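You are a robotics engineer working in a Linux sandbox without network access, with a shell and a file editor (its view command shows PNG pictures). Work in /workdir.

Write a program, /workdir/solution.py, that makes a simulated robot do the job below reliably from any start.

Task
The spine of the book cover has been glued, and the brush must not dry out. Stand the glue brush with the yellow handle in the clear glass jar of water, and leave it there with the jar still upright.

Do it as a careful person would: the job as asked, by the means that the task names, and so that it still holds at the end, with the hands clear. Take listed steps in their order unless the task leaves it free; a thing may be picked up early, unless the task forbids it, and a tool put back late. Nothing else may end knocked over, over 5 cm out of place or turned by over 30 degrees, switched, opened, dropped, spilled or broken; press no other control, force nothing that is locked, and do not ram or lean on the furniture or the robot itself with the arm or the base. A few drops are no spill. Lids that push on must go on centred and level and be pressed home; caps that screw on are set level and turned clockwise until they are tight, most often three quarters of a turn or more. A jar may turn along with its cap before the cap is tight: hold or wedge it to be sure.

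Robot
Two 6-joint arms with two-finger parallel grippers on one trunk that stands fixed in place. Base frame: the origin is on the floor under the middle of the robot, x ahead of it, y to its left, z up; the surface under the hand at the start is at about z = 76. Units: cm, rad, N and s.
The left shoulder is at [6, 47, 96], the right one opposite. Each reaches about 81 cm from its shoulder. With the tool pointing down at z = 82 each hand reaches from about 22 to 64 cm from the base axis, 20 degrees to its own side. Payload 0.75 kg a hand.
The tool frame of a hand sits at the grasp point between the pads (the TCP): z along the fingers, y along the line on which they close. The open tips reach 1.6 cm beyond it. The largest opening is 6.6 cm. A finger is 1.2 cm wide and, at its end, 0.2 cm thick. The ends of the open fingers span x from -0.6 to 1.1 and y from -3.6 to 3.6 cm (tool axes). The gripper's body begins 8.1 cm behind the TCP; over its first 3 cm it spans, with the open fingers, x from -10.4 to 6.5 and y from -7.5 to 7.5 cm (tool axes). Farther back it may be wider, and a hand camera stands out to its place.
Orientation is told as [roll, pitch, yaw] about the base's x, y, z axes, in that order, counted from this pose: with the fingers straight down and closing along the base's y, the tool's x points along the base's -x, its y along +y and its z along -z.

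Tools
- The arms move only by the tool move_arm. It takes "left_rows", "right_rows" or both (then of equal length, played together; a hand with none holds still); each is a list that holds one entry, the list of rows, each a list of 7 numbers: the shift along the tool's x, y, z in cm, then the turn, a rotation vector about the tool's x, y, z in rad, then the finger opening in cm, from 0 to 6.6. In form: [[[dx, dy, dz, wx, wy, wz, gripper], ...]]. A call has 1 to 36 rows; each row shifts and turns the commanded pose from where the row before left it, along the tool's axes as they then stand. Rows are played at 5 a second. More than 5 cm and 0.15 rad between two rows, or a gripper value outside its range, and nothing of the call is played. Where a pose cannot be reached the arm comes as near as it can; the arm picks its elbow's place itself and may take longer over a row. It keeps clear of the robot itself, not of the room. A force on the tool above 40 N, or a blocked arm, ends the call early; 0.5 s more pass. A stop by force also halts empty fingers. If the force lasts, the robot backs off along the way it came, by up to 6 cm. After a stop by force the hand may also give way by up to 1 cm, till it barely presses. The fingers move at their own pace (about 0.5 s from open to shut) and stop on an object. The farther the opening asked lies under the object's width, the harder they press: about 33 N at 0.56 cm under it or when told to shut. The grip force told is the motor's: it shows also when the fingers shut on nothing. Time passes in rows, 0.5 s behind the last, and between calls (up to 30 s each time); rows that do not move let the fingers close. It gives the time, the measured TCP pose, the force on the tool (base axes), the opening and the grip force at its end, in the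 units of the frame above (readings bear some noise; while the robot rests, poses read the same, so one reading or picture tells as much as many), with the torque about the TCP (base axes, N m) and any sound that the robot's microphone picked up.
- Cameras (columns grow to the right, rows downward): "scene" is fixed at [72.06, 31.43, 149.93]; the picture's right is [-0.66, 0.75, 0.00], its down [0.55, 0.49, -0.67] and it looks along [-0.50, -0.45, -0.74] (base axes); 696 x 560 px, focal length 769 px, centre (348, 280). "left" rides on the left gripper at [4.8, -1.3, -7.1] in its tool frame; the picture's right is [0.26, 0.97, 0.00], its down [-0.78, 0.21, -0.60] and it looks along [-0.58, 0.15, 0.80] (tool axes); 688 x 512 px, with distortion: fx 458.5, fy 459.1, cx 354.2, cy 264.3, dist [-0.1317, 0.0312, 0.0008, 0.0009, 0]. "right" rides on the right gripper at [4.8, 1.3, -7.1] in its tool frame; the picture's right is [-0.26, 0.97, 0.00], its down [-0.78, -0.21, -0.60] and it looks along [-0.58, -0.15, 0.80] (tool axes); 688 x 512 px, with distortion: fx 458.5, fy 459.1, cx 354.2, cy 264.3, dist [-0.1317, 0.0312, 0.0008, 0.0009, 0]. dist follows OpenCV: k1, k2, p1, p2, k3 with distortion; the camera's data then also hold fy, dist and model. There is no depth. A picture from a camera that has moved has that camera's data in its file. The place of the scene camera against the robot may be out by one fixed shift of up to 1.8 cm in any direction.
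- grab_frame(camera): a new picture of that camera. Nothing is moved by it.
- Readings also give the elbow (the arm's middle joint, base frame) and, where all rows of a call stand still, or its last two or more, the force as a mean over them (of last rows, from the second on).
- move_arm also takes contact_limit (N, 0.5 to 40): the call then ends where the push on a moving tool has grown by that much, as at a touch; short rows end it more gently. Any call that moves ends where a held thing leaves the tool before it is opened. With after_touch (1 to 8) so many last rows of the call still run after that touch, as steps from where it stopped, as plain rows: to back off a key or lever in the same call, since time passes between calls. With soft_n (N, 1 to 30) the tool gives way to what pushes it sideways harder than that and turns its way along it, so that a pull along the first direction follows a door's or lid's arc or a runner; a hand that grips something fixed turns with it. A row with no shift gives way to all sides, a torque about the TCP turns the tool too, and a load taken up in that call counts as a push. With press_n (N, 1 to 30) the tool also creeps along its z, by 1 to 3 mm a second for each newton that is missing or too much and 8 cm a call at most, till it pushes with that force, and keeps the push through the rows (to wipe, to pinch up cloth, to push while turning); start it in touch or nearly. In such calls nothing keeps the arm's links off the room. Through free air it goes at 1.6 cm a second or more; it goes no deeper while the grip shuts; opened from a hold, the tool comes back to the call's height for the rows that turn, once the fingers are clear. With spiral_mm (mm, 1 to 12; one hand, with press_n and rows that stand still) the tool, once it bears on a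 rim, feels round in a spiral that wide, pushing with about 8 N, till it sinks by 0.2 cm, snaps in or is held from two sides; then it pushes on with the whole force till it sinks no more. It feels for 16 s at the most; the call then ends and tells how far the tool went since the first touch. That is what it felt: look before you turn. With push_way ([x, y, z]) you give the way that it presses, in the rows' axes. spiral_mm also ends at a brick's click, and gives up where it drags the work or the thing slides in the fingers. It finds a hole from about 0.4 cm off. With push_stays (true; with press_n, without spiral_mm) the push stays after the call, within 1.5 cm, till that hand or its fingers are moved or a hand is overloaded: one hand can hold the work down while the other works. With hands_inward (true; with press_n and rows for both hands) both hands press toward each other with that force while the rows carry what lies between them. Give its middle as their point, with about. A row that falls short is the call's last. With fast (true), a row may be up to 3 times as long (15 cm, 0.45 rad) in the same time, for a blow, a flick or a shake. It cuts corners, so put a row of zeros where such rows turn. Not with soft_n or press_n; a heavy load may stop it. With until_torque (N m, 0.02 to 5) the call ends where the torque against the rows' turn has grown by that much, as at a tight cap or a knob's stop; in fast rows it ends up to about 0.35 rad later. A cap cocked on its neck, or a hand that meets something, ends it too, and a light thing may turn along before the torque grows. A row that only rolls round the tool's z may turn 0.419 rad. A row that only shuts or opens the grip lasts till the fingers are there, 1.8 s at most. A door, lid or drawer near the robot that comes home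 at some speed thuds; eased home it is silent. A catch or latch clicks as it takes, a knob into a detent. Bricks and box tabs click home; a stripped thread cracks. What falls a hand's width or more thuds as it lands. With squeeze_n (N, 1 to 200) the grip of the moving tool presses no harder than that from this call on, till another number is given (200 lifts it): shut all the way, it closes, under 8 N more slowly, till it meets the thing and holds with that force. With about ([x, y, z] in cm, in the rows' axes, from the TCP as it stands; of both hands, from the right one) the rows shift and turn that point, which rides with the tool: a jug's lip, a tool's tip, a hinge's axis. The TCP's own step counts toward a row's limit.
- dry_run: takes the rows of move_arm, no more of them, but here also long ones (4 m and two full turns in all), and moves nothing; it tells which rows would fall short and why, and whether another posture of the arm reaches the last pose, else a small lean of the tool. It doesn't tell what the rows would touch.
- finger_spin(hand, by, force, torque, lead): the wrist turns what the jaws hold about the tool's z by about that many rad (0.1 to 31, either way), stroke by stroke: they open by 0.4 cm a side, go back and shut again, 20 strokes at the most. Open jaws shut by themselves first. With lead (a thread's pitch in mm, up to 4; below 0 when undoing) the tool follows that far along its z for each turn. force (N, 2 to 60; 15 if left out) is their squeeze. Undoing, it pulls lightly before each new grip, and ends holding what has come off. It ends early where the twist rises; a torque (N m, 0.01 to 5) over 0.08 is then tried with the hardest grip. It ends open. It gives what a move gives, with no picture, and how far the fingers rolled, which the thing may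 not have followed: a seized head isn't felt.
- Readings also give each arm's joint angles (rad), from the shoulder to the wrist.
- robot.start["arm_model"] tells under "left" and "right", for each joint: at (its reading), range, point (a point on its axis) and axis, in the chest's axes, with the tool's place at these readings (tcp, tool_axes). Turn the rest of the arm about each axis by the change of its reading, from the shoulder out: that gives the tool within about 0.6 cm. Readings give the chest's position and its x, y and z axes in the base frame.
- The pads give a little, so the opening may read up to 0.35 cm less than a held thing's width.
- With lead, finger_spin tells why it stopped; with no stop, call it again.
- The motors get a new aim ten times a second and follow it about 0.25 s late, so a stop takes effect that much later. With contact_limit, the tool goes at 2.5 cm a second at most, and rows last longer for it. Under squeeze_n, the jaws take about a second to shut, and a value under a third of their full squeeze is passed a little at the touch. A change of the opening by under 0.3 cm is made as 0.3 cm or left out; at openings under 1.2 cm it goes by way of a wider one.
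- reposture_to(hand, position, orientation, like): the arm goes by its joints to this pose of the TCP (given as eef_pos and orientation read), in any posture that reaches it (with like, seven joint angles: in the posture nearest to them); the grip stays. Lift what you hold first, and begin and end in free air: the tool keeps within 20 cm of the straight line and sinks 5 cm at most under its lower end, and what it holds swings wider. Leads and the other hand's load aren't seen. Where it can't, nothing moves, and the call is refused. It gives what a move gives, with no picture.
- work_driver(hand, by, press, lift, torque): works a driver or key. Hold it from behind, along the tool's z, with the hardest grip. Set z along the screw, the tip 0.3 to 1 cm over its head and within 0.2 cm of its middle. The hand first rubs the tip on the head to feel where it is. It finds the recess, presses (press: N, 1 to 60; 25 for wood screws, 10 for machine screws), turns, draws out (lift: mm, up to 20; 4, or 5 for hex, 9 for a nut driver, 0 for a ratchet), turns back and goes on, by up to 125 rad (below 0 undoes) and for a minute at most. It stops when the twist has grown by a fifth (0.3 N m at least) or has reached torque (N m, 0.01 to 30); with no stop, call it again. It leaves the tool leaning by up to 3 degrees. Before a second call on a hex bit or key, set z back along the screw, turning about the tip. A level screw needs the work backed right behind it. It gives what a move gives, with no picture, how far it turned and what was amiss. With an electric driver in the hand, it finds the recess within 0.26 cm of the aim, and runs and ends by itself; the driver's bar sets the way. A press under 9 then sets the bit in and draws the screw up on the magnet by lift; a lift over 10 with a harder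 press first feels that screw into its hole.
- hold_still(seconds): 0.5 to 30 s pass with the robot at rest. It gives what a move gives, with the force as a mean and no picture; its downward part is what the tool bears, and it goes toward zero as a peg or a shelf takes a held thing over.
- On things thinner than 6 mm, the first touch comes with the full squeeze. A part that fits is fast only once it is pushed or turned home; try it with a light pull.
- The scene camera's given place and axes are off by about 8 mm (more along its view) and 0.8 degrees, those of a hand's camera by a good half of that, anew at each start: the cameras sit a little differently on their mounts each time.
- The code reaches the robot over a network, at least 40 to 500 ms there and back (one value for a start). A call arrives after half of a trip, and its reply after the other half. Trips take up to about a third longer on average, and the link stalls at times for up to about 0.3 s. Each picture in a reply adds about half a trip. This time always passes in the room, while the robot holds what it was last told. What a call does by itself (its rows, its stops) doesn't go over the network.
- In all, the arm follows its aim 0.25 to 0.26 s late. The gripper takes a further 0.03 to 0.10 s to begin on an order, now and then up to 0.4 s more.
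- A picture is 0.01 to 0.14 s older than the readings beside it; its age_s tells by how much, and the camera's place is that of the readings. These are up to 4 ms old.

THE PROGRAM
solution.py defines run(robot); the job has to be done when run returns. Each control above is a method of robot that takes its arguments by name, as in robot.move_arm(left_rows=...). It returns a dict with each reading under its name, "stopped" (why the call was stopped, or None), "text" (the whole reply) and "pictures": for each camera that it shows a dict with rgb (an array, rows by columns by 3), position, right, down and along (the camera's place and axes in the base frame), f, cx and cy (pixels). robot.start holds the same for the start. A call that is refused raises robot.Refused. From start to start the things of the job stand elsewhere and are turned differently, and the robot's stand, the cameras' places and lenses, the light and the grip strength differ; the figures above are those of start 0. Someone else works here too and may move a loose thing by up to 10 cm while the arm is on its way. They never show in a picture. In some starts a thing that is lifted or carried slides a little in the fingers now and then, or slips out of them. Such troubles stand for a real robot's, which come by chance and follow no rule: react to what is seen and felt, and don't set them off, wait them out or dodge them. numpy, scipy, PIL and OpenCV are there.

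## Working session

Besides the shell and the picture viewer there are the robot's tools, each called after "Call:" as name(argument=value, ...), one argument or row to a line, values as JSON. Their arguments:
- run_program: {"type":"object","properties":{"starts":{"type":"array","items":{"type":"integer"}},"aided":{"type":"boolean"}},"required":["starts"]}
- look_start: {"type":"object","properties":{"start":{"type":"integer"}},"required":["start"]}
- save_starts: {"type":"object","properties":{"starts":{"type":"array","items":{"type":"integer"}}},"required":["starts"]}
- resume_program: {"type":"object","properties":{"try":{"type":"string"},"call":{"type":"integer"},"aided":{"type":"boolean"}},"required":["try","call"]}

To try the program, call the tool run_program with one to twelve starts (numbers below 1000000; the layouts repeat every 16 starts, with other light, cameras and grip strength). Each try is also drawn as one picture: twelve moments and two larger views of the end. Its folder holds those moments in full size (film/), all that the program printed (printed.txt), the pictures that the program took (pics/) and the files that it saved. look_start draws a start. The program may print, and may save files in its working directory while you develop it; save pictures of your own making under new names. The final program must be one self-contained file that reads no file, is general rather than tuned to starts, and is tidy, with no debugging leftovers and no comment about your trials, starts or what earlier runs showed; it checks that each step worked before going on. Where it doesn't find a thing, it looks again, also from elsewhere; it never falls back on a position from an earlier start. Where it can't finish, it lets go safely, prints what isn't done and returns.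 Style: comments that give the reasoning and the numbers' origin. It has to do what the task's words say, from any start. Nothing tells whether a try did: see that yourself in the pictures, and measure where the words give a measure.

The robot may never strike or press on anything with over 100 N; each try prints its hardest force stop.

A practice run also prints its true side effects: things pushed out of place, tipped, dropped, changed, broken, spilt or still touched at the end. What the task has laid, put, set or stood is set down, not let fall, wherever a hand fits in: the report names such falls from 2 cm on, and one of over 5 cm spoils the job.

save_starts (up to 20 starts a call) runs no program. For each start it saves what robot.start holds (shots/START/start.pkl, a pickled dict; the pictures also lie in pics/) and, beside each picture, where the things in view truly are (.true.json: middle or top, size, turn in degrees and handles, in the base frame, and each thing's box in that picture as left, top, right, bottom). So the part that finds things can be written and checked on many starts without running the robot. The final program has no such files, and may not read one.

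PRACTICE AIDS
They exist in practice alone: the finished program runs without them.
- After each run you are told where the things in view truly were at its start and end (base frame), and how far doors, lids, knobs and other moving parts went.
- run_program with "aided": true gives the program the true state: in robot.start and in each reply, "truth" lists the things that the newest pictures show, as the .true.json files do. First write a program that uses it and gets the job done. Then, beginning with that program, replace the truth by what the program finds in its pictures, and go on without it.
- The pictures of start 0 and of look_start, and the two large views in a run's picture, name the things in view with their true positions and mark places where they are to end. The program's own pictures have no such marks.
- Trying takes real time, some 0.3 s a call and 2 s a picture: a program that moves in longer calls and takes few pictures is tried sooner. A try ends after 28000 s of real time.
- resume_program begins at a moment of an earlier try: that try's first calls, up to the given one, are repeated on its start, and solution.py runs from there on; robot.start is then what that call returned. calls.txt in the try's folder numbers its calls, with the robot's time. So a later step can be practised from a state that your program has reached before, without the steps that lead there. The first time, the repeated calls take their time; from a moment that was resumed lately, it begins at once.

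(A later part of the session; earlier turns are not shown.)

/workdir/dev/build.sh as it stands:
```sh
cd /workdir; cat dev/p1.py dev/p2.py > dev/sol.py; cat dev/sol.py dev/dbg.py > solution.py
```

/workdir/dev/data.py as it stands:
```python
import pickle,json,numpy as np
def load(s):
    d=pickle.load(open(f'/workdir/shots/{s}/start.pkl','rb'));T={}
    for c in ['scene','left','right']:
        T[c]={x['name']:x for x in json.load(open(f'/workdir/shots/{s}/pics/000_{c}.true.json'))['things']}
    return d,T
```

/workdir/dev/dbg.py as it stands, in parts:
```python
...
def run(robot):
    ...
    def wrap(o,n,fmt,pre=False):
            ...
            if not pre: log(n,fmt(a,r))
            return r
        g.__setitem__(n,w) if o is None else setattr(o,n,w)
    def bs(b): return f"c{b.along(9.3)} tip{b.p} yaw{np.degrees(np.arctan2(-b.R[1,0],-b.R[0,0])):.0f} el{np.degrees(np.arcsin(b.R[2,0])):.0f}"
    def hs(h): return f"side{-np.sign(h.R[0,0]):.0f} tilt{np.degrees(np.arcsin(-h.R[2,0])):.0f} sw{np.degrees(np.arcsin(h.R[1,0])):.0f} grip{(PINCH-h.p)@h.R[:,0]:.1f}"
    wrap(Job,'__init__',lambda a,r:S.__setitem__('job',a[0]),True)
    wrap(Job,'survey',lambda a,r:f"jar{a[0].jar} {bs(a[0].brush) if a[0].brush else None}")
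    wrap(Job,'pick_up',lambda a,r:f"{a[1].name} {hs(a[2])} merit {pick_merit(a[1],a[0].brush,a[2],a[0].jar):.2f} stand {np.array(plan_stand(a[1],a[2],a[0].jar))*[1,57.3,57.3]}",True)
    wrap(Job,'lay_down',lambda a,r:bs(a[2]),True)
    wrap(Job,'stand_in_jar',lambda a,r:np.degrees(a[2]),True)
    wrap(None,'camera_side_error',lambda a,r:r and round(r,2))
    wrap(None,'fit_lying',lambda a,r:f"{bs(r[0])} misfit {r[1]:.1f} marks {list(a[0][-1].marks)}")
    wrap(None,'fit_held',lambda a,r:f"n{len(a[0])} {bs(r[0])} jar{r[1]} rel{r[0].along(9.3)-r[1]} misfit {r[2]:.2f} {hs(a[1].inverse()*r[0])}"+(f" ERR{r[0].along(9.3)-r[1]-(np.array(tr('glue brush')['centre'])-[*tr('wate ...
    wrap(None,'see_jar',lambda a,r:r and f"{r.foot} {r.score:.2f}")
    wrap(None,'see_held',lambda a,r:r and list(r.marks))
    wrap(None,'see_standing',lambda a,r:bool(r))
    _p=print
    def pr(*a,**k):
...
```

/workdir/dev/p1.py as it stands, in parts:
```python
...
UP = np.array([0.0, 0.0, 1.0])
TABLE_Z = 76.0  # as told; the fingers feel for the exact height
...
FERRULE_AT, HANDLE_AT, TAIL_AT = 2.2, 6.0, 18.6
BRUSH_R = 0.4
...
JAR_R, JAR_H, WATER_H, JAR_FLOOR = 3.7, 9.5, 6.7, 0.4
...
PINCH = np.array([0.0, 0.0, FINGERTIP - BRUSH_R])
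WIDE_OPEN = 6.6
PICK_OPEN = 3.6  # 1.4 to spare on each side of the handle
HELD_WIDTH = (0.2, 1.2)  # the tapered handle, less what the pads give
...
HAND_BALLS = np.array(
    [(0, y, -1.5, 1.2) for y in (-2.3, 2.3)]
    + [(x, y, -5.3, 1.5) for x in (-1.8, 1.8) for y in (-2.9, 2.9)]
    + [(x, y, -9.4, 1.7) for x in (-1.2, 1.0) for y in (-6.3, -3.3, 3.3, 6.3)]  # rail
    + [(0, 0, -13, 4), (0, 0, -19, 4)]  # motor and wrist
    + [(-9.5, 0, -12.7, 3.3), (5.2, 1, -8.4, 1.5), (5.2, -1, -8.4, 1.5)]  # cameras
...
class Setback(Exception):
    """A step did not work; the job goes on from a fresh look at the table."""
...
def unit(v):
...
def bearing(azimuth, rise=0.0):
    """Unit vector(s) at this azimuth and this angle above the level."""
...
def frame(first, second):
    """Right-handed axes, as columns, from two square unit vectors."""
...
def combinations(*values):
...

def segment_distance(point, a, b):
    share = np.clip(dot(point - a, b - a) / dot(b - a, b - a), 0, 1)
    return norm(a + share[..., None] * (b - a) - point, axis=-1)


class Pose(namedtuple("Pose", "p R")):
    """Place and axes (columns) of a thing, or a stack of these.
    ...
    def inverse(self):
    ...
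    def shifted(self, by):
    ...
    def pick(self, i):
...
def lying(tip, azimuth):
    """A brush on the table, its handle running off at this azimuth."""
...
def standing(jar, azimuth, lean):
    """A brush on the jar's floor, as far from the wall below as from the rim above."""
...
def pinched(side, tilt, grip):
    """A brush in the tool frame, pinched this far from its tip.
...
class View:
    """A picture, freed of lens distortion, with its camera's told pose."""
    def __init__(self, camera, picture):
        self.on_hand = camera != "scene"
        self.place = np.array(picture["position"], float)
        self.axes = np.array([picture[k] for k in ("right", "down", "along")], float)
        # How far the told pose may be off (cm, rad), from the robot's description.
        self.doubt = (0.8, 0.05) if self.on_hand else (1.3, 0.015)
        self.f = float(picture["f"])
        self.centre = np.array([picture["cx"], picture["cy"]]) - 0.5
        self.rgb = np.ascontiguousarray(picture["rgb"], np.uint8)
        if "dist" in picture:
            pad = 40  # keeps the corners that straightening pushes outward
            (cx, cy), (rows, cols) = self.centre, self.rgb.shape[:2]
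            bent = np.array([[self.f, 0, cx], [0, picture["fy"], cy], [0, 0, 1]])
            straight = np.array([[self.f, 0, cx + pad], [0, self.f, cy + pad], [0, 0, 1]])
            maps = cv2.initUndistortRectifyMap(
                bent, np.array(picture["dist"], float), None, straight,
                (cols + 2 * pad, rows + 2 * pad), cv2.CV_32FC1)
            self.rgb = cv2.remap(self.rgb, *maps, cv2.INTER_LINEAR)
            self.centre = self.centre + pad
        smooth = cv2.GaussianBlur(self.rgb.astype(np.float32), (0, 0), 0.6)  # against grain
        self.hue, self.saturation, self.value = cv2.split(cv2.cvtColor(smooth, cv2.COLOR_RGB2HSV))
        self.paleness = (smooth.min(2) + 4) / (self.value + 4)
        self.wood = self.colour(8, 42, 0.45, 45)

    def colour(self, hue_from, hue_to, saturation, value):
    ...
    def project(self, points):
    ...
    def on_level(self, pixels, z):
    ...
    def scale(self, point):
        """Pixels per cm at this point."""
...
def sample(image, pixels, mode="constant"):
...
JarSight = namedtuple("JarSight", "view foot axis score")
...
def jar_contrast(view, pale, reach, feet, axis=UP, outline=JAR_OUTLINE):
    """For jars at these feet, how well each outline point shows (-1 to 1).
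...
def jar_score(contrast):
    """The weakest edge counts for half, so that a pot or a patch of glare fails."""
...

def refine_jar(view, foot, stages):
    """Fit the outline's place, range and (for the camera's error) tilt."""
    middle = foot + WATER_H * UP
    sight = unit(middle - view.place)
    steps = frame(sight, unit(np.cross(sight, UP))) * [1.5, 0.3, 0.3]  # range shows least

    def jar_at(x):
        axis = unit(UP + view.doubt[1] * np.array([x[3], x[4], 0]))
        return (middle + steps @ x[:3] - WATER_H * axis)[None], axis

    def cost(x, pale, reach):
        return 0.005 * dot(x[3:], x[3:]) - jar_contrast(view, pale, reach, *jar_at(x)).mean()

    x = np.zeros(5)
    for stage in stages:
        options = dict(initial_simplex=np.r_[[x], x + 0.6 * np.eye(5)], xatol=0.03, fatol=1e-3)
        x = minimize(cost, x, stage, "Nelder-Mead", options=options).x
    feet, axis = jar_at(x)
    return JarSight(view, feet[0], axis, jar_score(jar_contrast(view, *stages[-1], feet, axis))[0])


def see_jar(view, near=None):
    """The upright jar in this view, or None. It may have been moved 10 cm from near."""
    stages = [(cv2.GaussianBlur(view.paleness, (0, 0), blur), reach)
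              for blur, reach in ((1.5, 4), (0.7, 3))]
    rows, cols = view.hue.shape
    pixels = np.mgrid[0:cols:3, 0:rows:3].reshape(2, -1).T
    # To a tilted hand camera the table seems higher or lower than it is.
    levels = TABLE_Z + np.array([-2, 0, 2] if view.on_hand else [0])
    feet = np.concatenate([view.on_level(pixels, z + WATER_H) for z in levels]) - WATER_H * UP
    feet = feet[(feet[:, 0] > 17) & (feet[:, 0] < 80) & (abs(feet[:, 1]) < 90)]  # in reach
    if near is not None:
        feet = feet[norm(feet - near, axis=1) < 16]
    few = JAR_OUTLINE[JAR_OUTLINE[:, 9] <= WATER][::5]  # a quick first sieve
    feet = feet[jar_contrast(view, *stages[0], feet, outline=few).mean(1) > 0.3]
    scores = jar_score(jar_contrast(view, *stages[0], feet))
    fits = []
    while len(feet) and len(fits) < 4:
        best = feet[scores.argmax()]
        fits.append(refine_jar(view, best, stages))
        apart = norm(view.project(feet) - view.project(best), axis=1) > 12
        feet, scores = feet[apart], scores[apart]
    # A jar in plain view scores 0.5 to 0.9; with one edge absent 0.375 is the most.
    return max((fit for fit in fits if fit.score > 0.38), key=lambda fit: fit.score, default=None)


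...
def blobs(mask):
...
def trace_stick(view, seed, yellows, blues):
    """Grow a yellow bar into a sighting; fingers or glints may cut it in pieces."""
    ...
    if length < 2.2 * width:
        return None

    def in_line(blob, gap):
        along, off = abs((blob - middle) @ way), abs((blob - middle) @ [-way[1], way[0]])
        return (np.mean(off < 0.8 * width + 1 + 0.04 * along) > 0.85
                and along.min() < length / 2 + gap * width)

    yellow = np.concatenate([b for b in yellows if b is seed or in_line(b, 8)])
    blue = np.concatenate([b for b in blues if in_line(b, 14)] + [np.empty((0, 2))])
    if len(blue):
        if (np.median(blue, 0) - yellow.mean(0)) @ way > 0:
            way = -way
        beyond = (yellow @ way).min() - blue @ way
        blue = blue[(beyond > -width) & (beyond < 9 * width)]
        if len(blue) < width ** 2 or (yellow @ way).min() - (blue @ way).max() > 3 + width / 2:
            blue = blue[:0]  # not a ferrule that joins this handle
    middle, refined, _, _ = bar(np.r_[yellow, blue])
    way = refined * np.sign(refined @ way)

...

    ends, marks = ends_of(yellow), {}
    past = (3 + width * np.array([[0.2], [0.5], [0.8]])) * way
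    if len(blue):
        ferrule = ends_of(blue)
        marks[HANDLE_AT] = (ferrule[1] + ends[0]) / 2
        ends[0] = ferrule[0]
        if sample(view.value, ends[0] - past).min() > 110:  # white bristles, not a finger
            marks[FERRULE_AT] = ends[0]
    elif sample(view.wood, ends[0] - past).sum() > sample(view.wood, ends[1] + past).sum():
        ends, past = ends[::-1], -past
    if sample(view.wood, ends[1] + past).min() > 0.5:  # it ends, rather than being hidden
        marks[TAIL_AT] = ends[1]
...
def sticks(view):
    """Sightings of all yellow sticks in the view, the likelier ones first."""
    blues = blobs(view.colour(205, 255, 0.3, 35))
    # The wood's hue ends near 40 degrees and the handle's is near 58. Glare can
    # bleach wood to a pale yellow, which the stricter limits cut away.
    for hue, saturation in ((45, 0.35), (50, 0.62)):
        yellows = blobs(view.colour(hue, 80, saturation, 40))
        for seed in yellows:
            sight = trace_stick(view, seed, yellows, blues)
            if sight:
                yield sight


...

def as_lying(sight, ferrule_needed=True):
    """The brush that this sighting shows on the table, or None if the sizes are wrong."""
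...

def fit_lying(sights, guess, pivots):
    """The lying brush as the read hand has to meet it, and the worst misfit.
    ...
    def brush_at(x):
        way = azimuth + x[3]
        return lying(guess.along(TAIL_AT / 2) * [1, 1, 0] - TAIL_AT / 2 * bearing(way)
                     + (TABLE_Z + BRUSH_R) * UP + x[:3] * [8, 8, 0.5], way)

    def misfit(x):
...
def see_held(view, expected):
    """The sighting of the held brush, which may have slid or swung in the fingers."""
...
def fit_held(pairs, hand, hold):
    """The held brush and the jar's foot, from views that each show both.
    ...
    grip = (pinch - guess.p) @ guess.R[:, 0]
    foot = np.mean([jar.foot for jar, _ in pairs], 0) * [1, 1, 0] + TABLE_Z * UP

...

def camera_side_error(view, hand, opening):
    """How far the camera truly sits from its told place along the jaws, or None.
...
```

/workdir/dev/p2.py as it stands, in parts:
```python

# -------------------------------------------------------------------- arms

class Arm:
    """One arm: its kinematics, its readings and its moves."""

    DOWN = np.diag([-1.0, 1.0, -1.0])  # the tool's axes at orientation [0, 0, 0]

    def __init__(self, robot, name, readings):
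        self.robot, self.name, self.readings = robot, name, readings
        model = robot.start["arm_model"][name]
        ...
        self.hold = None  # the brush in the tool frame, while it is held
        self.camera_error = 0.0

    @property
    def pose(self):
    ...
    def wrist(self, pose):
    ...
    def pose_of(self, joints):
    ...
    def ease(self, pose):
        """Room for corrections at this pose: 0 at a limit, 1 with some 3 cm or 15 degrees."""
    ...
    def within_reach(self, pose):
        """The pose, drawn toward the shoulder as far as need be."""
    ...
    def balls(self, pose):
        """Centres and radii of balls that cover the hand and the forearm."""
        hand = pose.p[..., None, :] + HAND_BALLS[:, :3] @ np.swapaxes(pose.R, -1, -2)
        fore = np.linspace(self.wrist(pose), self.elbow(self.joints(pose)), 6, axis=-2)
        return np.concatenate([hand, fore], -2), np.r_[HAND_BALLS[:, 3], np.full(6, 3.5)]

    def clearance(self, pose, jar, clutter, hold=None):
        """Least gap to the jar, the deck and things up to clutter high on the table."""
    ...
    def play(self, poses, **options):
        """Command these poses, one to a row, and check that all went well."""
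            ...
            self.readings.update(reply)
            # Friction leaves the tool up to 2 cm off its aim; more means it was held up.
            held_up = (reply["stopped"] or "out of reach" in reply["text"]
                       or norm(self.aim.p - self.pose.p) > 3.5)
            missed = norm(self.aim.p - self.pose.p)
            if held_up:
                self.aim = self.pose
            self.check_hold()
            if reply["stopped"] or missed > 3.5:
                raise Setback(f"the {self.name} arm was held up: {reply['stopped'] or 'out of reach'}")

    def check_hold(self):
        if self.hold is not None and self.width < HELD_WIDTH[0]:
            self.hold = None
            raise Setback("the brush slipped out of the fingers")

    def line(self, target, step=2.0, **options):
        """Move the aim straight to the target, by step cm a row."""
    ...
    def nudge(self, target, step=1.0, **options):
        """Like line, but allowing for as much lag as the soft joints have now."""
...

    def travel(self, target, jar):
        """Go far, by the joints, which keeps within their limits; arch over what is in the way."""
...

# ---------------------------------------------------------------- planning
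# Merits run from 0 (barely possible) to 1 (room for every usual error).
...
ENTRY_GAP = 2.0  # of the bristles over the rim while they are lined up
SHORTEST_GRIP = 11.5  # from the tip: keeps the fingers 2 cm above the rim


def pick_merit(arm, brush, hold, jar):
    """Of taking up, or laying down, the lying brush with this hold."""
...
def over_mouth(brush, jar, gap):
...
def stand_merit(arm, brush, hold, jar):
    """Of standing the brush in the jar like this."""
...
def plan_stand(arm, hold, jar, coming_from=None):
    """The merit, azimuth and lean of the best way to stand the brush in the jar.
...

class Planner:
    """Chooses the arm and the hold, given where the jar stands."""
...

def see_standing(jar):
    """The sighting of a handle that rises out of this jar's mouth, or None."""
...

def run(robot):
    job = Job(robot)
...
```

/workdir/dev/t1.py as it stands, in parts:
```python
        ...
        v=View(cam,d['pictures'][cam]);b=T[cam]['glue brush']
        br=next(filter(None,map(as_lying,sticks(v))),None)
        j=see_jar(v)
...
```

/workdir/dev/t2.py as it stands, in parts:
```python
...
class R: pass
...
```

View /workdir/dev/m.png

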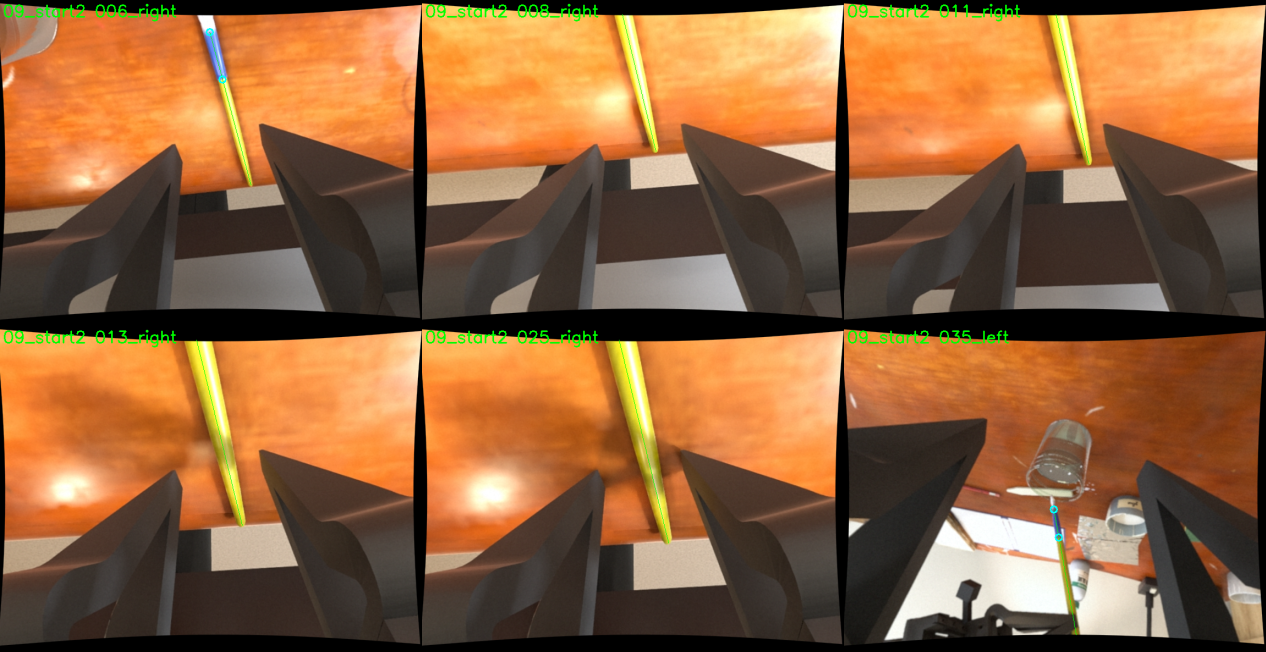

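```bash
cd /workdir && cp dev/p1.py dev/p1_old.py && cp dev/p2.py dev/p2_old.py && python3 - <<'E'
s=open('dev/p1.py').read()
def rep(a,b):
    global s
    assert s.count(a)==1,a
    s=s.replace(a,b)
rep('''        self.on_hand = camera != "scene"
''','''        self.camera, self.on_hand = camera, camera != "scene"
''')
rep('''        self.wood = self.colour(8, 42, 0.45, 45)
''','''        # For glass: a coarse and a fine picture, each with its reach in pixels.
        self.stages = [(cv2.GaussianBlur(self.paleness, (0, 0), blur), reach)
                       for blur, reach in ((1.5, 4), (0.7, 3))]
        self.wood = self.colour(8, 35, 0.45, 45)
        self.blue = self.colour(205, 275, 0.25, 35)
''')
rep('def refine_jar(view, foot, stages):','def refine_jar(view, foot):')
rep('    for stage in stages:\n','    for stage in view.stages:\n')
rep('''    return JarSight(view, feet[0], axis, jar_score(jar_contrast(view, *stages[-1], feet, axis))[0])
''','''    score = jar_score(jar_contrast(view, *view.stages[-1], feet, axis))[0]
    return JarSight(view, feet[0], axis, score)
''')
rep('''    stages = [(cv2.GaussianBlur(view.paleness, (0, 0), blur), reach)
              for blur, reach in ((1.5, 4), (0.7, 3))]
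    rows''','    rows')
s=s.replace('jar_contrast(view, *stages[0]','jar_contrast(view, *view.stages[0]')
rep('refine_jar(view, best, stages)','refine_jar(view, best)')
rep('''    yellow = np.concatenate([b for b in yellows if b is seed or in_line(b, 8)])
''','''    def unbroken(blob):
        between = np.linspace(middle, blob.mean(0), 100)
        return sample(view.wood | view.blue, between).sum() < 3

    yellow = np.concatenate([b for b in yellows if b is seed or in_line(b, 8) and unbroken(b)])
''')
rep('''    past = (3 + width * np.array([[0.2], [0.5], [0.8]])) * way
''','''    past = (3 + width * np.array([[0.2], [0.5], [0.8]])) * way
    light = (view.saturation < 0.45) & (view.value > 120)  # lighter than the robot
''')
rep('''        if sample(view.value, ends[0] - past).min() > 110:  # white bristles, not a finger
''','''        if sample(light, ends[0] - past).min() > 0.5:  # the white bristles
''')
rep('''    if sample(view.wood, ends[1] + past).min() > 0.5:''','''    if sample(view.wood | light, ends[1] + past).min() > 0.5:''')
rep('''    blues = blobs(view.colour(205, 255, 0.3, 35))
    # The wood's hue ends near 40 degrees and the handle's is near 58. Glare can
    # bleach wood to a pale yellow, which the stricter limits cut away.
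    for hue, saturation in ((45, 0.35), (50, 0.62)):
        yellows = blobs(view.colour(hue, 80, saturation, 40))
        for seed in yellows:
            sight = trace_stick(view, seed, yellows, blues)
            if sight:
                yield sight
''','''    blues, sights = blobs(view.blue), []
    # The wood's hue is near 22 degrees and the handle's near 55. Glare bleaches
    # wood to a pale yellow (second limits); warm light reddens the handle (third).
    for hue, saturation in ((45, 0.35), (50, 0.62), (36, 0.55)):
        yellows = blobs(view.colour(hue, 80, saturation, 40))
        sights += filter(None, (trace_stick(view, seed, yellows, blues) for seed in yellows))
    return sorted(sights, key=lambda sight: -len(sight.marks))
''')
rep('"""Sightings of all yellow sticks in the view, the likelier ones first."""','"""Sightings of all yellow sticks in the view, the most complete ones first."""')
open('dev/p1.py','w').write(s)
E
cd dev && python3 t1.py; cd ..; python3 dev/ov.py 'runs/009_start[298]' '00[89]*,011*,025_r*,035*,04[0-9]*' 5 0.4
```

```text
 1 | scene B[ 0.9 -0.5] 1 | left J[ 2.2  2.3 -0.8] 0.66 c0.1 | right B[0.6 0.1] -1 cNone
16 | scene B[-0.6 -0.5] -1 | left J[ 0.  -0.3 -0.3] 0.76 c-0.04 | right B[-1.4 -0.2] 1 cNone
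54 | scene B[-0.3  0.9] -1 | left B[-1.3  2.8] -1 J[-0.5  2.   0.2] 0.72 c-0.26 | right B[-2.9  0.7] -2 c0.15
73 | scene B[-1.  -1.3] -0 J[ 0.9 -2.3  3.9] 0.75 | left J[ 0.8 -1.1 -0.6] 0.43 cNone | right B[-2.9 -2. ] -6 c-0.35
{'scene': [80, 77], 'left': [16, 68], 'right': [62, 1]} 125.10748791694641 [(np.float64(0.9973831223350547), np.float64(0.016970356896739903)), (np.float64(0.9883011809419487), np.float64(0.011217082094768608))]
```

View /workdir/dev/m.png

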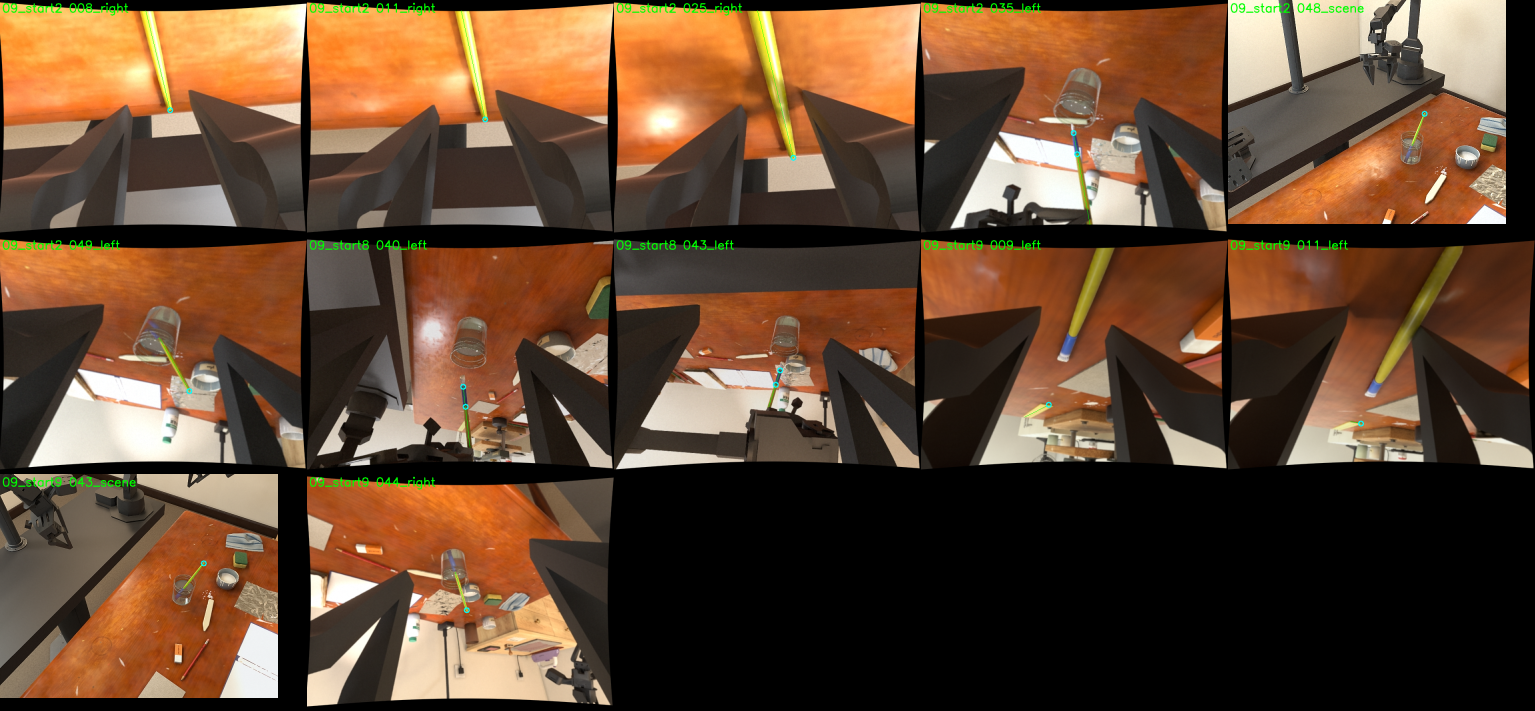

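```bash
cd /workdir && python3 - <<'E'
s=open('dev/p1.py').read()
def rep(a,b):
    global s
    assert s.count(a)==1,a
    s=s.replace(a,b)
rep('''        if len(blue) < width ** 2 or (yellow @ way).min() - (blue @ way).max() > 3 + width / 2:
            blue = blue[:0]  # not a ferrule that joins this handle
''','''        if len(blue) < 0.3 * width ** 2 or abs(beyond).min() > 3 + width / 2:
            blue = blue[:0]  # not a ferrule that joins this handle
''')
open('dev/p1.py','w').write(s)

s=open('dev/p2.py').read()
rep('''        self.camera_error = 0.0

''','''        view = View(name, robot.start["pictures"][name])
        self.mount = self.pose.inverse() * Pose(view.place, view.axes.T)  # of its camera
        self.camera_error = 0.0
        self.partner = None  # the other arm

''')
rep('''        """Centres and radii of balls that cover the hand and the forearm."""
        hand = pose.p[..., None, :] + HAND_BALLS[:, :3] @ np.swapaxes(pose.R, -1, -2)
        fore = np.linspace(self.wrist(pose), self.elbow(self.joints(pose)), 6, axis=-2)
        return np.concatenate([hand, fore], -2), np.r_[HAND_BALLS[:, 3], np.full(6, 3.5)]
''','''        """Centres and radii of balls that cover the hand, the forearm and the upper arm."""
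        elbow = self.elbow(self.joints(pose))
        parts = [pose.p[..., None, :] + HAND_BALLS[:, :3] @ np.swapaxes(pose.R, -1, -2),
                 np.linspace(self.wrist(pose), elbow, 5, endpoint=False, axis=-2),
                 np.linspace(elbow, self.shoulder, 4, endpoint=False, axis=-2)]
        return np.concatenate(parts, -2), np.r_[HAND_BALLS[:, 3], np.full(9, 3.5)]

    def partner_gap(self, pose, sinking=0.0):
        """Least gap to the other arm, as it stands or after sinking so far."""
        own, own_radii = self.balls(pose)
        centres, radii = self.partner.balls(self.partner.pose.shifted(-sinking * UP))
        gaps = norm(own[..., None, :] - centres, axis=-1) - radii - own_radii[:, None]
        return gaps.min((-1, -2))
''')
rep('''            # Friction leaves the tool up to 2 cm off its aim; more means it was held up.
            held_up = (reply["stopped"] or "out of reach" in reply["text"]
                       or norm(self.aim.p - self.pose.p) > 3.5)
            missed = norm(self.aim.p - self.pose.p)
            if held_up:
                self.aim = self.pose
            self.check_hold()
            if reply["stopped"] or missed > 3.5:
                raise Setback(f"the {self.name} arm was held up: {reply['stopped'] or 'out of reach'}")

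    def check_hold(self):
        if self.hold is not None and self.width < HELD_WIDTH[0]:
            self.hold = None
            raise Setback("the brush slipped out of the fingers")
''','''            # Friction leaves the tool up to 3 cm off its aim; more means it was held up.
            trouble = reply["stopped"] or (norm(self.aim.p - self.pose.p) > 4.5 and "it fell short")
            if trouble or "out of reach" in reply["text"]:
                self.aim = self.pose
            if self.hold is not None and self.width < HELD_WIDTH[0]:
                self.hold = None
                raise Setback("the brush slipped out of the fingers")
            if trouble:
                raise Setback(f"the {self.name} arm was held up: {trouble}")
''')
a=s.index('    def travel(self, target, jar):');b=s.index('# ---------------------------------------------------------------- planning')
s=s[:a]+'''    def route(self, target, jar):
        """The poses of a long move, or None if the other arm is in the way.

        Going by the joints keeps within their limits. The shoulder leans back
        on the way as far as it takes to arch over what stands there.
        """
        start, end = self.joints(self.aim), self.joints(self.within_reach(target))

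        def path(arch, count):
            share = (1 - np.cos(np.linspace(0, np.pi, count + 1))) / 2  # gentle at both ends
            joints = start + share[:, None] * (end - start)
            joints[:, 1] -= arch * np.sin(np.pi * share)
            return self.pose_of(joints)

        def shortfall(arch):
            poses = path(arch, 30)
            # The jar may be moved meanwhile, so keep above its height everywhere.
            gaps, apart = self.clearance(poses, jar, JAR_H, self.hold), self.partner_gap(poses)
            return max(min(gaps[0], gaps[-1], 3) - gaps.min(), min(apart[0], 4) - apart.min(), 0.3)

        arch = min(np.arange(0, 0.65, 0.05), key=shortfall)
        if shortfall(arch) > 1.5:
            return None
        for count in range(3, 200):  # a row may take 5 cm and 0.15 rad
            poses = path(arch, count)
            spins = Rotation.from_matrix(poses.R[1:] @ np.swapaxes(poses.R[:-1], 1, 2))
            if norm(np.diff(poses.p, axis=0), axis=1).max() < 4 and spins.magnitude().max() < 0.14:
                break
        return [poses.pick(i) for i in range(1, count + 1)]

    def travel(self, target, jar):
        """Make a long move. If the other arm is in the way and idle, it stands aside first."""
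        if abs(self.joints(self.within_reach(target)) - self.joints(self.aim)).max() < 0.01:
            return
        poses = self.route(target, jar)
        if poses is None and self.partner.hold is None:
            self.partner.play(self.partner.route(self.partner.lookout(*ASIDE), jar) or [])
            poses = self.route(target, jar)
        if poses is None:
            raise Setback(f"the {self.name} arm has no clear way")
        self.play(poses)

    def fingers(self, opening, rows=3):
        self.opening = opening
        self.play([self.aim] * rows)

    def touch_table(self):
        """Sink until the fingertips rest on the table.

        The read height stalls at once, but it also does while friction changes
        sides. The arm presses with about 18 N per cm, so two idle steps after a
        free one are 9 N; and friction alone stays well under 22 N.
        """
        step, idle, free = 0.25, 0, False
        while not (free and idle >= 2) and self.readings[self.name + "_contact_force"][2] < 22:
            height = self.pose.p[2]
            if height < TABLE_Z - 1.5:
                raise Setback("the fingers did not meet the table")
            self.line(self.aim.shifted(-step * UP), step / 1.5)
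            sunk = (height - self.pose.p[2]) / step
            idle = idle + 1 if sunk < 0.35 else 0
            free = free or sunk > 0.7
        # Take the load off so that the fingers can slide; friction keeps the arm down.
        self.line(self.aim.shifted(2.5 * step * UP))

    def rise(self):
        """Lift the hand, and what it holds, straight up to 5 cm above the jar's height."""
        ends = [self.pose.p] + ([] if self.hold is None else [(self.pose * self.hold).p])
        lift = TABLE_Z + JAR_H + 5 - min(end[2] for end in ends)
        if lift > 1:
            self.line(self.within_reach(self.aim.shifted(lift * UP)), 1.5)

    def sighting_pose(self, spot, azimuth, rise, distance):
        """The pose, jaws about level, from which the hand's camera looks at this spot."""
        sight, own_sight = -bearing(azimuth, rise), self.mount.R[:, 2]
        axes = frame(sight, unit(np.cross(sight, bearing(azimuth - np.pi / 2))))
        axes = axes @ frame(own_sight, unit(np.cross(own_sight, [0, 1, 0]))).T
        return Pose(spot - np.asarray(distance)[..., None] * sight - axes @ self.mount.p, axes)

    def lookout(self, ahead, outward):
        """The pose for a look down on this spot; 38 cm show about 60 by 40 cm of table."""
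        spot = np.array([ahead, self.side * outward, TABLE_Z])
        return self.sighting_pose(spot, np.pi, np.radians(70), 38)


'''+s[b:]
rep('''# -------------------------------------------------------------------- arms

''','''# -------------------------------------------------------------------- arms

# Spots (ahead, outward) on which each hand looks down to search its half of
# the table, and the one over which it is out of the other's way.
SEARCH_SPOTS = ((42, 14), (42, 42), (58, 16), (34, 26), (56, 48))
ASIDE = (44, 52)


''')
a=s.index('class Planner:')
s=s[:a]+'''def plan_post(arm, jar, used):
    """The best pose from which this free hand can watch the jar, or None.

    It should be close, clear of the other arm, not blinded by it, and at a
    good angle to the azimuths that are used already.
    """
    azimuth, rise, distance = combinations(
        np.radians(np.arange(0, 360, 10)), np.radians([32, 42, 52]), [31, 38, 47, 58])
    poses = arm.sighting_pose(jar + (JAR_H + 2.5) * UP, azimuth, rise, distance)
    gap = np.minimum(arm.partner_gap(poses), arm.partner_gap(poses, sinking=JAR_H))
    centres, radii = arm.partner.balls(arm.partner.pose)
    cameras = poses.at(arm.mount.p)[:, None]
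    free = np.min([(segment_distance(centres, cameras, jar + z * UP) - radii).min(1)
                   for z in (0, JAR_H, JAR_H + 10)], 0)
    ahead = poses.p[:, 0] - arm.shoulder[0] - 6  # a post stands between the shoulders
    merit = np.min([arm.ease(poses) * 2, arm.clearance(poses, jar, JAR_H) / 3, (gap - 6) / 4,
                    free / 3, ahead / 3, np.ones_like(gap)], 0)
    # From above and from the robot's side the rim shows best: against the wood.
    merit *= (0.6 + 0.4 * np.sin(rise)) * (1 - 0.5 * np.maximum(np.cos(azimuth), 0)) / distance
    for taken in used:
        merit *= np.minimum(abs(np.sin(azimuth - taken)) / 0.7 + 0.05, 1)
    merit /= 1 + 0.05 * abs(arm.joints(poses) - arm.joints(arm.aim)).max(1)
    ranked = (poses.pick(i) for i in np.argsort(-merit)[:20] if merit[i] > 0)
    return next((pose for pose in ranked if arm.route(pose, jar)), None)


class Planner:
    """Chooses the arm and the hold, given where the jar stands."""

    def __init__(self, arms, jar):
        self.arms, self.jar = arms, jar
        side, tilt, grips = combinations(
            [-1, 1], np.radians(np.arange(-30, 41, 10)), [6.5, 9.5, 13, 14.5, 16.5])
        self.holds = pinched(side, tilt, grips)
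        # Upright fingers get most pad on to the handle, which is thin near its tail.
        self.firmness = 1 - 0.3 * tilt ** 2 - 0.08 * np.maximum(grips - 13, 0)
        # For the jar, the grip must be firm and keep the fingers above the rim.
        self.standing = {
            arm: np.array([plan_stand(arm, self.holds.pick(i), jar)[0] if JAR_H + 2 < grip < 15
                           else -1 for i, grip in enumerate(grips)]) for arm in arms}

    def best(self, brush, to_jar):
        """Merit, arm and hold for picking up the brush, and for standing it if to_jar."""
        options = []
        for arm in self.arms:
            merit = pick_merit(arm, brush, self.holds, self.jar)
            if to_jar:
                merit = np.minimum(merit, self.standing[arm])
            merit = merit * self.firmness
            options.append((merit.max(), arm, self.holds.pick(merit.argmax())))
        return max(options, key=lambda option: option[0])

    def handier_place(self, arm, hold, former, views):
        """Where on bare wood this arm should lay the brush for a hold that serves the jar."""
        x, y, azimuth = combinations(np.arange(-15, 16, 5), np.arange(-30, 31, 5),
                                     np.radians(np.arange(0, 360, 30)))
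        shift = np.c_[x, y, 0 * x]
        places = lying(former.along(TAIL_AT / 2) + shift - TAIL_AT / 2 * bearing(azimuth), azimuth)
        # The patch reaches 3 cm beyond the brush, for the fingers and the cameras' errors.
        along, beside = combinations(np.arange(-3, TAIL_AT + 3), np.arange(-3, 4))
        patches = places.p[:, None] + np.c_[along, 0 * along, beside] @ np.swapaxes(places.R, 1, 2)
        # The colours of wood and handle both count: the brush still lay there in these views.
        bare = np.max([sample(view.colour(8, 80, 0.4, 40), view.project(patches)).mean(1)
                       for view in views], 0)
        merit = pick_merit(arm, places, hold, self.jar)
        free = (bare > 0.94) & (norm(patches - self.jar, axis=-1).min(1) > JAR_R + 2) & (merit > 0.3)
        ranked = [(min(merit[i], self.best(places.pick(i), True)[0], 0.8)
                   + 3 * (bare[i] - 1) - 0.005 * norm(shift[i]), i) for i in np.flatnonzero(free)]
        return places.pick(max(ranked)[1]) if ranked else former


# --------------------------------------------------------------------- job

class Job:
    def __init__(self, robot):
        self.robot = robot
        readings = dict(robot.start)
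        self.arms = left, right = [Arm(robot, name, readings) for name in ("left", "right")]
        left.partner, right.partner = right, left
        self.views = [View(*item) for item in robot.start["pictures"].items()]
        self.jar = None  # its foot
        self.brush = None  # as it lies, or lay before it was lifted

    def look(self, camera):
        return View(camera, self.robot.grab_frame(camera=camera)["pictures"][camera])

    def go_empty(self, arm, pose):
        arm.opening = WIDE_OPEN  # takes the fingers out of the camera's view
        arm.travel(pose, self.jar)

    def stand_aside(self, arm):
        self.go_empty(arm, arm.lookout(*ASIDE))

    def survey(self):
        """Find the jar and the lying brush; True if the brush stands in the jar instead.

        Each move of the hands also clears another part of the scene camera's view.
        """
        jar_seen, self.brush = False, None
        for spot in (None,) + SEARCH_SPOTS:
            if spot:
                # The hand that is nearer the other's half goes first, to make room.
                for arm in sorted(self.arms, key=lambda arm: arm.side * arm.pose.p[1]):
                    self.go_empty(arm, arm.lookout(*spot))
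                self.views = [self.look(camera) for camera in ("scene", "left", "right")]
            jars = [jar for jar in map(see_jar, self.views) if jar]
            if jars:
                surest = max(jars, key=lambda jar: jar.score).foot
                jars = [jar for jar in jars if norm(jar.foot - surest) < 7]
                jar_seen, self.jar = True, on_table(np.mean([jar.foot for jar in jars], 0))
            # The scene camera's word counts last, as it is the best calibrated.
            for view in sorted(self.views, key=lambda view: not view.on_hand):
                self.brush = see_lying(view, self.jar) or self.brush
            if jar_seen and self.brush:
                return False
            if any(map(see_standing, jars)) and self.stands_in_jar():
                return True
        raise Setback("the brush was not found" if jar_seen else "the upright jar was not found")

    def sight_lying(self, arm):
        """The sighting in the hand's camera that lies nearest the expected brush."""
        view, expected = self.look(arm.name), self.brush
        error = camera_side_error(view, arm.pose, arm.width)
        if error is not None:
            arm.camera_error = error
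        view.place = view.place + arm.camera_error * arm.pose.R[:, 1]
        options = []
        for sight in sticks(view):
            ends = view.on_level(sight.ends, TABLE_Z + BRUSH_R)
            if HANDLE_AT not in sight.marks and (ends[1] - ends[0]) @ expected.R[:, 0] < 0:
                sight = sight._replace(ends=sight.ends[::-1], marks={})
            off = segment_distance(ends, expected.p, expected.along(TAIL_AT)).min()
            width = sight.width / view.scale(ends.mean(0))
            if off < 12 and norm(ends[1] - ends[0]) > 2 and 0.3 < width < 1.5:
                options.append((off - 5 * len(sight.marks) + 0.5 * len(options), sight))
        if not options:
            raise Setback("the brush is no longer under the hand")
        return min(options, key=lambda option: option[0])[1]

    def pick_up(self, arm, hold):
        """Come down on the brush by sight, feel the table, pinch and lift.

        Returns False, with the hand up again, if a closer look speaks against this hold.
        """
        self.stand_aside(arm.partner)
        least_merit = pick_merit(arm, self.brush, hold, self.jar) / 4
        hover = (self.brush * hold.inverse()).shifted(14 * UP)
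        # For the first look, stand off along the brush so that its handle shows
        # in the upper half of the picture, which the fingers leave free.
        camera, way = hover * arm.mount, self.brush.R[:, 0]
        ray = camera.R @ [0, -0.2, 1]
        seen = camera.p + ray * (TABLE_Z - camera.p[2]) / ray[2]
        arm.opening = PICK_OPEN
        arm.travel(hover.shifted(np.clip((self.brush.along(11) - seen) @ way, -8, 8) * way), self.jar)
        sights, pivots = [], []

        def measure():
            """Refit the brush; returns how far along and beside it the fingers are."""
            sights.append(self.sight_lying(arm))
            pivots.append(arm.pose.at(PINCH))
            self.brush, misfit = fit_lying(sights, self.brush, pivots)
            if misfit > 6:
                raise Setback("the brush has moved")
            return self.brush.inverse().at(pivots[-1])[::2]

        measure()
        for height in (8, 4, 1.6, 1.6, 1.6):
            if pick_merit(arm, self.brush, hold, self.jar) < least_merit:
                arm.rise()
                return False
            arm.nudge((self.brush * hold.inverse()).shifted(height * UP), 1.5)
            if abs(measure()[1]) < 0.6 and height < 2:
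                break
        arm.touch_table()
        grip, beside = measure()
        if abs(beside) > PICK_OPEN / 2 - BRUSH_R:
            raise Setback("the handle is not between the fingers")
        arm.fingers(0.0, 5)
        if not HELD_WIDTH[0] < arm.width < HELD_WIDTH[1]:
            raise Setback("the fingers did not close on the handle")
        arm.hold = Pose(PINCH - grip * hold.R[:, 0], hold.R)
        arm.rise()
        return True

    def lay_down(self, arm):
        """Set the held brush on the table where it can be taken better, and withdraw."""
        arm.rise()
        self.stand_aside(arm.partner)
        # If it has swung far in the fingers, the table will swing it back.
        tip, handle = arm.hold.p, arm.hold.R[:, 0]
        tilt = np.clip(np.arcsin(-handle[2]), -0.4, 0.5)
        hold = pinched(-np.sign(handle[0]), tilt, (PINCH - tip) @ handle)
        place = Planner(self.arms, self.jar).handier_place(arm, hold, self.brush, self.views)
        hand = place * hold.inverse()
        arm.travel(hand.shifted(14 * UP), self.jar)
        arm.line(hand.shifted(5 * UP))
        arm.nudge(hand.shifted(1.6 * UP))
        arm.touch_table()
        arm.hold = None
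        arm.fingers(PICK_OPEN)
        arm.rise()

    def watch(self, arm, see, posted):
        """Pairs of jar and brush sightings, from two directions if that can be had.

        The scene camera gives one unless an arm is in its way; this free hand
        goes to up to three places, starting where it is if it is posted.
        """
        pairs, tried = [], []

        def azimuth_of(view):
            return np.arctan2(*(view.place - self.jar)[1::-1])

        for camera, stay in [("scene", True), (arm.name, posted)] + 2 * [(arm.name, False)]:
            if not stay:
                post = plan_post(arm, self.jar, tried)
                if post is None:
                    break
                self.go_empty(arm, post)
            view = self.look(camera)
            jar = see_jar(view, self.jar)
            if jar and norm(on_table(jar.foot) - self.jar) > 5:  # more than a camera errs
                self.jar = on_table(jar.foot)
            sight = jar and see(jar)
            if sight:
                pairs.append((jar, sight))
            if sight or view.on_hand:
                tried.append(azimuth_of(view))
            good = np.array([azimuth_of(jar.view) for jar, _ in pairs])
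            if len(good) > 1 and abs(np.sin(good - good[:, None])).max() > 0.45:
                break
        return pairs

    def line_up(self, arm):
        """Bring the bristles over the middle of the mouth.

        Returns the brush as it is to stand and the last sightings of the jar,
        or None if this hold cannot serve the jar.
        """
        plan, posted = None, False
        for _ in range(10):
            if plan is None or stand_merit(arm, standing(self.jar, *plan), arm.hold, self.jar) < 0.1:
                merit, *plan = plan_stand(arm, arm.hold, self.jar, arm.aim)
                if merit < 0.15:
                    return None
                self.stand_aside(arm.partner)
                posted = False
                # Arrive 3 cm higher, which leaves room for a brush that has slid.
                brush = over_mouth(standing(self.jar, *plan), self.jar, ENTRY_GAP + 3)
                arm.travel(brush * arm.hold.inverse(), self.jar)
            else:
                brush = over_mouth(standing(self.jar, *plan), self.jar, ENTRY_GAP)
                arm.nudge(brush * arm.hold.inverse())
            pairs = self.watch(arm.partner, lambda jar: see_held(jar.view, arm.pose * arm.hold), posted)
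            posted = True
            arm.fingers(0.0, 1)  # a fresh reading, which also tells of a slip
            if not pairs:
                raise Setback("the held brush and the jar do not show together")
            brush, jar, misfit = fit_held(pairs, arm.pose, arm.hold)
            if misfit > 2:  # the views disagree: something moved between them
                continue
            arm.hold, self.jar = arm.pose.inverse() * brush, jar
            wanted = standing(jar, *plan)
            # What is left is made up for on the way down; the mouth has 2.8 cm to spare.
            if (norm((brush.p - jar)[:2]) < 1.0 and brush.p[2] < jar[2] + JAR_H + ENTRY_GAP + 1.5
                    and brush.R[:, 0] @ wanted.R[:, 0] > np.cos(0.07)
                    and stand_merit(arm, wanted, arm.hold, jar) >= 0.1):
                return wanted, [sight for sight, _ in pairs]
        raise Setback("the brush could not be lined up with the jar")

    def jar_moved(self, sightings):
        """Whether the cameras that have kept their places no longer show the jar where it was."""
        moved = False
        for before in reversed(sightings):
            view = self.look(before.view.camera)
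            if norm(view.place - before.view.place) < 1:
                now = refine_jar(view, before.foot)
                moved = now.score < before.score / 2 or norm((now.foot - before.foot)[:2]) > 1.5
                if not moved:
                    break
        return moved

    def lower_into_jar(self, arm, wanted, sightings):
        """Lower the brush to the jar's floor; False, with it lifted again, if the jar has gone."""
        mouth, floor = (brush * arm.hold.inverse() for brush in (over_mouth(wanted, self.jar, -1), wanted))
        # Each leg makes up for the lag of the one before, so they shrink toward the floor.
        for legs in ([mouth], [floor.shifted(height * UP) for height in (2.5, 1.0, 0.4, 0.1)]):
            for hand in legs:
                arm.nudge(hand, 0.6)
            if self.jar_moved(sightings):
                arm.rise()
                return False
        return True

    def stand_in_jar(self, arm):
        """Stand the held brush in the jar and let go; False if this hold cannot do it."""
        for _ in range(3):
            lined_up = self.line_up(arm)
            if lined_up is None:
                return False
            if self.lower_into_jar(arm, *lined_up):
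                arm.hold, onto = None, lined_up[0].R[:, 1]
                arm.fingers(PICK_OPEN, 5)
                # Draw the fingers back off the handle before going up.
                arm.line(arm.within_reach(arm.aim.shifted(3 * UP - 6 * onto)), 1.0)
                arm.line(arm.within_reach(arm.aim.shifted(10 * UP - 4 * onto)))
                return True
        raise Setback("the jar did not stay under the brush")

    def stands_in_jar(self, watcher=None):
        """Whether two views show the jar upright, with the handle rising out of its mouth."""
        arm = watcher or min(self.arms, key=lambda arm: norm(arm.shoulder - self.jar))
        self.stand_aside(arm.partner)
        return len(self.watch(arm, see_standing, posted=arm is watcher)) > 1

    def attempt(self):
        """One go from a look at the table onward; True once the job is done."""
        if self.survey():
            return True
        planner = Planner(self.arms, self.jar)
        for wanted_merit in (0.3, 0.4, 0.6, 0.8):  # ask for more room after each false start
            direct = planner.best(self.brush, to_jar=True)[0] > wanted_merit
            merit, arm, hold = planner.best(self.brush, to_jar=direct)
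            if merit > 0.05 and self.pick_up(arm, hold):
                break
        else:
            raise Setback("neither hand can get at the brush")
        if direct and self.stand_in_jar(arm):
            return self.stands_in_jar(arm.partner)
        self.lay_down(arm)
        return False

    def recover(self):
        """Leave both hands empty and high, with the brush set down if it was held."""
        for arm in self.arms:
            if arm.hold is None:
                arm.fingers(max(arm.opening, PICK_OPEN))
                arm.rise()
            else:
                self.lay_down(arm)


def succeeds(robot, step):
    """Run a step; False, with the reason printed, if it meets a setback."""
    try:
        return step() is not False
    except (Setback, robot.Refused) as setback:
        print(f"Setback: {setback}.")
        return False


def run(robot):
    job = Job(robot)
    for _ in range(10):
        if succeeds(robot, job.attempt):
            print("Done: the brush stands in the upright jar.")
            return
        for _ in range(3):
            if succeeds(robot, job.recover):
                break
        job.views = []  # they are out of date now
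    print("Not done: the brush could not be seen standing in the upright jar.")
'''
rep('''SHORTEST_GRIP = 11.5  # from the tip: keeps the fingers 2 cm above the rim
''','')
old=open('dev/p2_old.py').read()
st=old[old.index('def see_standing(jar):'):old.index('def run(robot):')]
open('dev/p2.py','w').write(s)

s=open('dev/p1.py').read()
rep('def camera_side_error(',st+'def camera_side_error(')
rep('''def segment_distance(point''','''def on_table(point):
    return np.array([point[0], point[1], TABLE_Z])


def segment_distance(point''')
a=s.index('def as_lying(');b=s.index('def fit_lying(')
s=s[:a]+'''def see_lying(view, jar):
    """The brush lying on the table, known by its colours and sizes, or None."""
    z = TABLE_Z + BRUSH_R
    for sight in sticks(view):
        if HANDLE_AT not in sight.marks:
            continue
        ends = view.on_level(sight.ends, z)
        marks = {at - HANDLE_AT: view.on_level(pixel, z) for at, pixel in sight.marks.items()}
        if (2 < norm(ends[1] - ends[0]) < 24 and 0.3 < sight.width / view.scale(ends.mean(0)) < 1.7
                and all(abs(norm(place - marks[0]) - abs(at)) < 1 + 0.15 * abs(at)
                        for at, place in marks.items())
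                and (jar is None or norm((marks[0] - jar)[:2]) > JAR_R)):
            way = unit(ends[1] - ends[0])
            joint = np.mean([place - at * way for at, place in marks.items()], 0)
            return lying(joint - HANDLE_AT * way, np.arctan2(way[1], way[0]))
    return None


'''+s[b:]
rep('''        return lying(guess.along(TAIL_AT / 2) * [1, 1, 0] - TAIL_AT / 2 * bearing(way)
                     + (TABLE_Z + BRUSH_R) * UP + x[:3] * [8, 8, 0.5], way)
''','''        middle = on_table(guess.along(TAIL_AT / 2)) + BRUSH_R * UP + x[:3] * [8, 8, 0.5]
        return lying(middle - TAIL_AT / 2 * bearing(way), way)
''')
rep('''np.mean([jar.foot for jar, _ in pairs], 0) * [1, 1, 0] + TABLE_Z * UP''','on_table(np.mean([jar.foot for jar, _ in pairs], 0))')
open('dev/p1.py','w').write(s)

s=open('dev/dbg.py').read()
rep("wrap(Job,'lay_down',lambda a,r:bs(a[2]),True)","wrap(Planner,'handier_place',lambda a,r:bs(r))")
rep("wrap(Job,'stand_in_jar',lambda a,r:np.degrees(a[2]),True)","wrap(Job,'lower_into_jar',lambda a,r:bs(a[2]),True)\n    wrap(Job,'jar_moved',lambda a,r:r)\n    wrap(None,'plan_post',lambda a,r:r and r.at(a[0].mount.p)-a[1])")
open('dev/dbg.py','w').write(s)
s=open('dev/t1.py').read()
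rep("next(filter(None,map(as_lying,sticks(v))),None)","see_lying(v,None)")
open('dev/t1.py','w').write(s)
E
sh dev/build.sh; cd dev; python3 t2.py
```

```text
[-1.05  0.45  0.93  0.    1.78 -1.05] [[ 0. -0. -0.]] 1.973247953923618e-16 1.4177604438690208 30.581767444018013 29.99864163591412 19.97174754496962
[ 0.89  0.43  1.14 -0.    1.59  0.89] [[ 0.  0. -0.]] 3.3306690738754696e-16 1.4176185438125373 30.586966178423122 29.99842162514555 19.971594828656027
0 0.9 right side1 tilt0 grip13.0 [ 0.9 30.  10. ] 0.07
1 1.0 left side1 tilt0 grip13.0 [ 1.  0. 20.] 0.07
2 1.0 right side1 tilt0 grip13.0 [ 1. 10. 20.] 0.07
3 0.9 right side1 tilt0 grip13.0 [ 0.9 40.  10. ] 0.06
4 1.0 right side1 tilt0 grip13.0 [ 1. 10. 20.] 0.06
5 0.91 right side1 tilt0 grip13.0 [ 0.91 80.01 20.  ] 0.07
6 0.79 right side1 tilt0 grip13.0 [ 0.79 40.    0.  ] 0.06
7 0.61 right side1 tilt-10 grip13.0 [ 0.62 40.   20.  ] 0.07
8 1.0 right side1 tilt0 grip13.0 [ 1.  0. 20.] 0.07
9 0.88 left side-1 tilt30 grip13.0 [ 1.  0. 20.] 0.06
10 1.0 right side1 tilt0 grip13.0 [ 1. 20. 20.] 0.07
11 0.5 left side1 tilt-20 grip14.5 [  0.59 280.02  20.  ] 0.07
12 1.0 right side1 tilt0 grip13.0 [ 1. 10. 20.] 0.07
13 1.0 right side1 tilt0 grip13.0 [ 1. 30. 20.] 0.07
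14 1.0 left side1 tilt0 grip13.0 [ 1.  0. 20.] 0.07
15 0.87 left side1 tilt-10 grip14.5 [ 1.  0. 20.] 0.07
```

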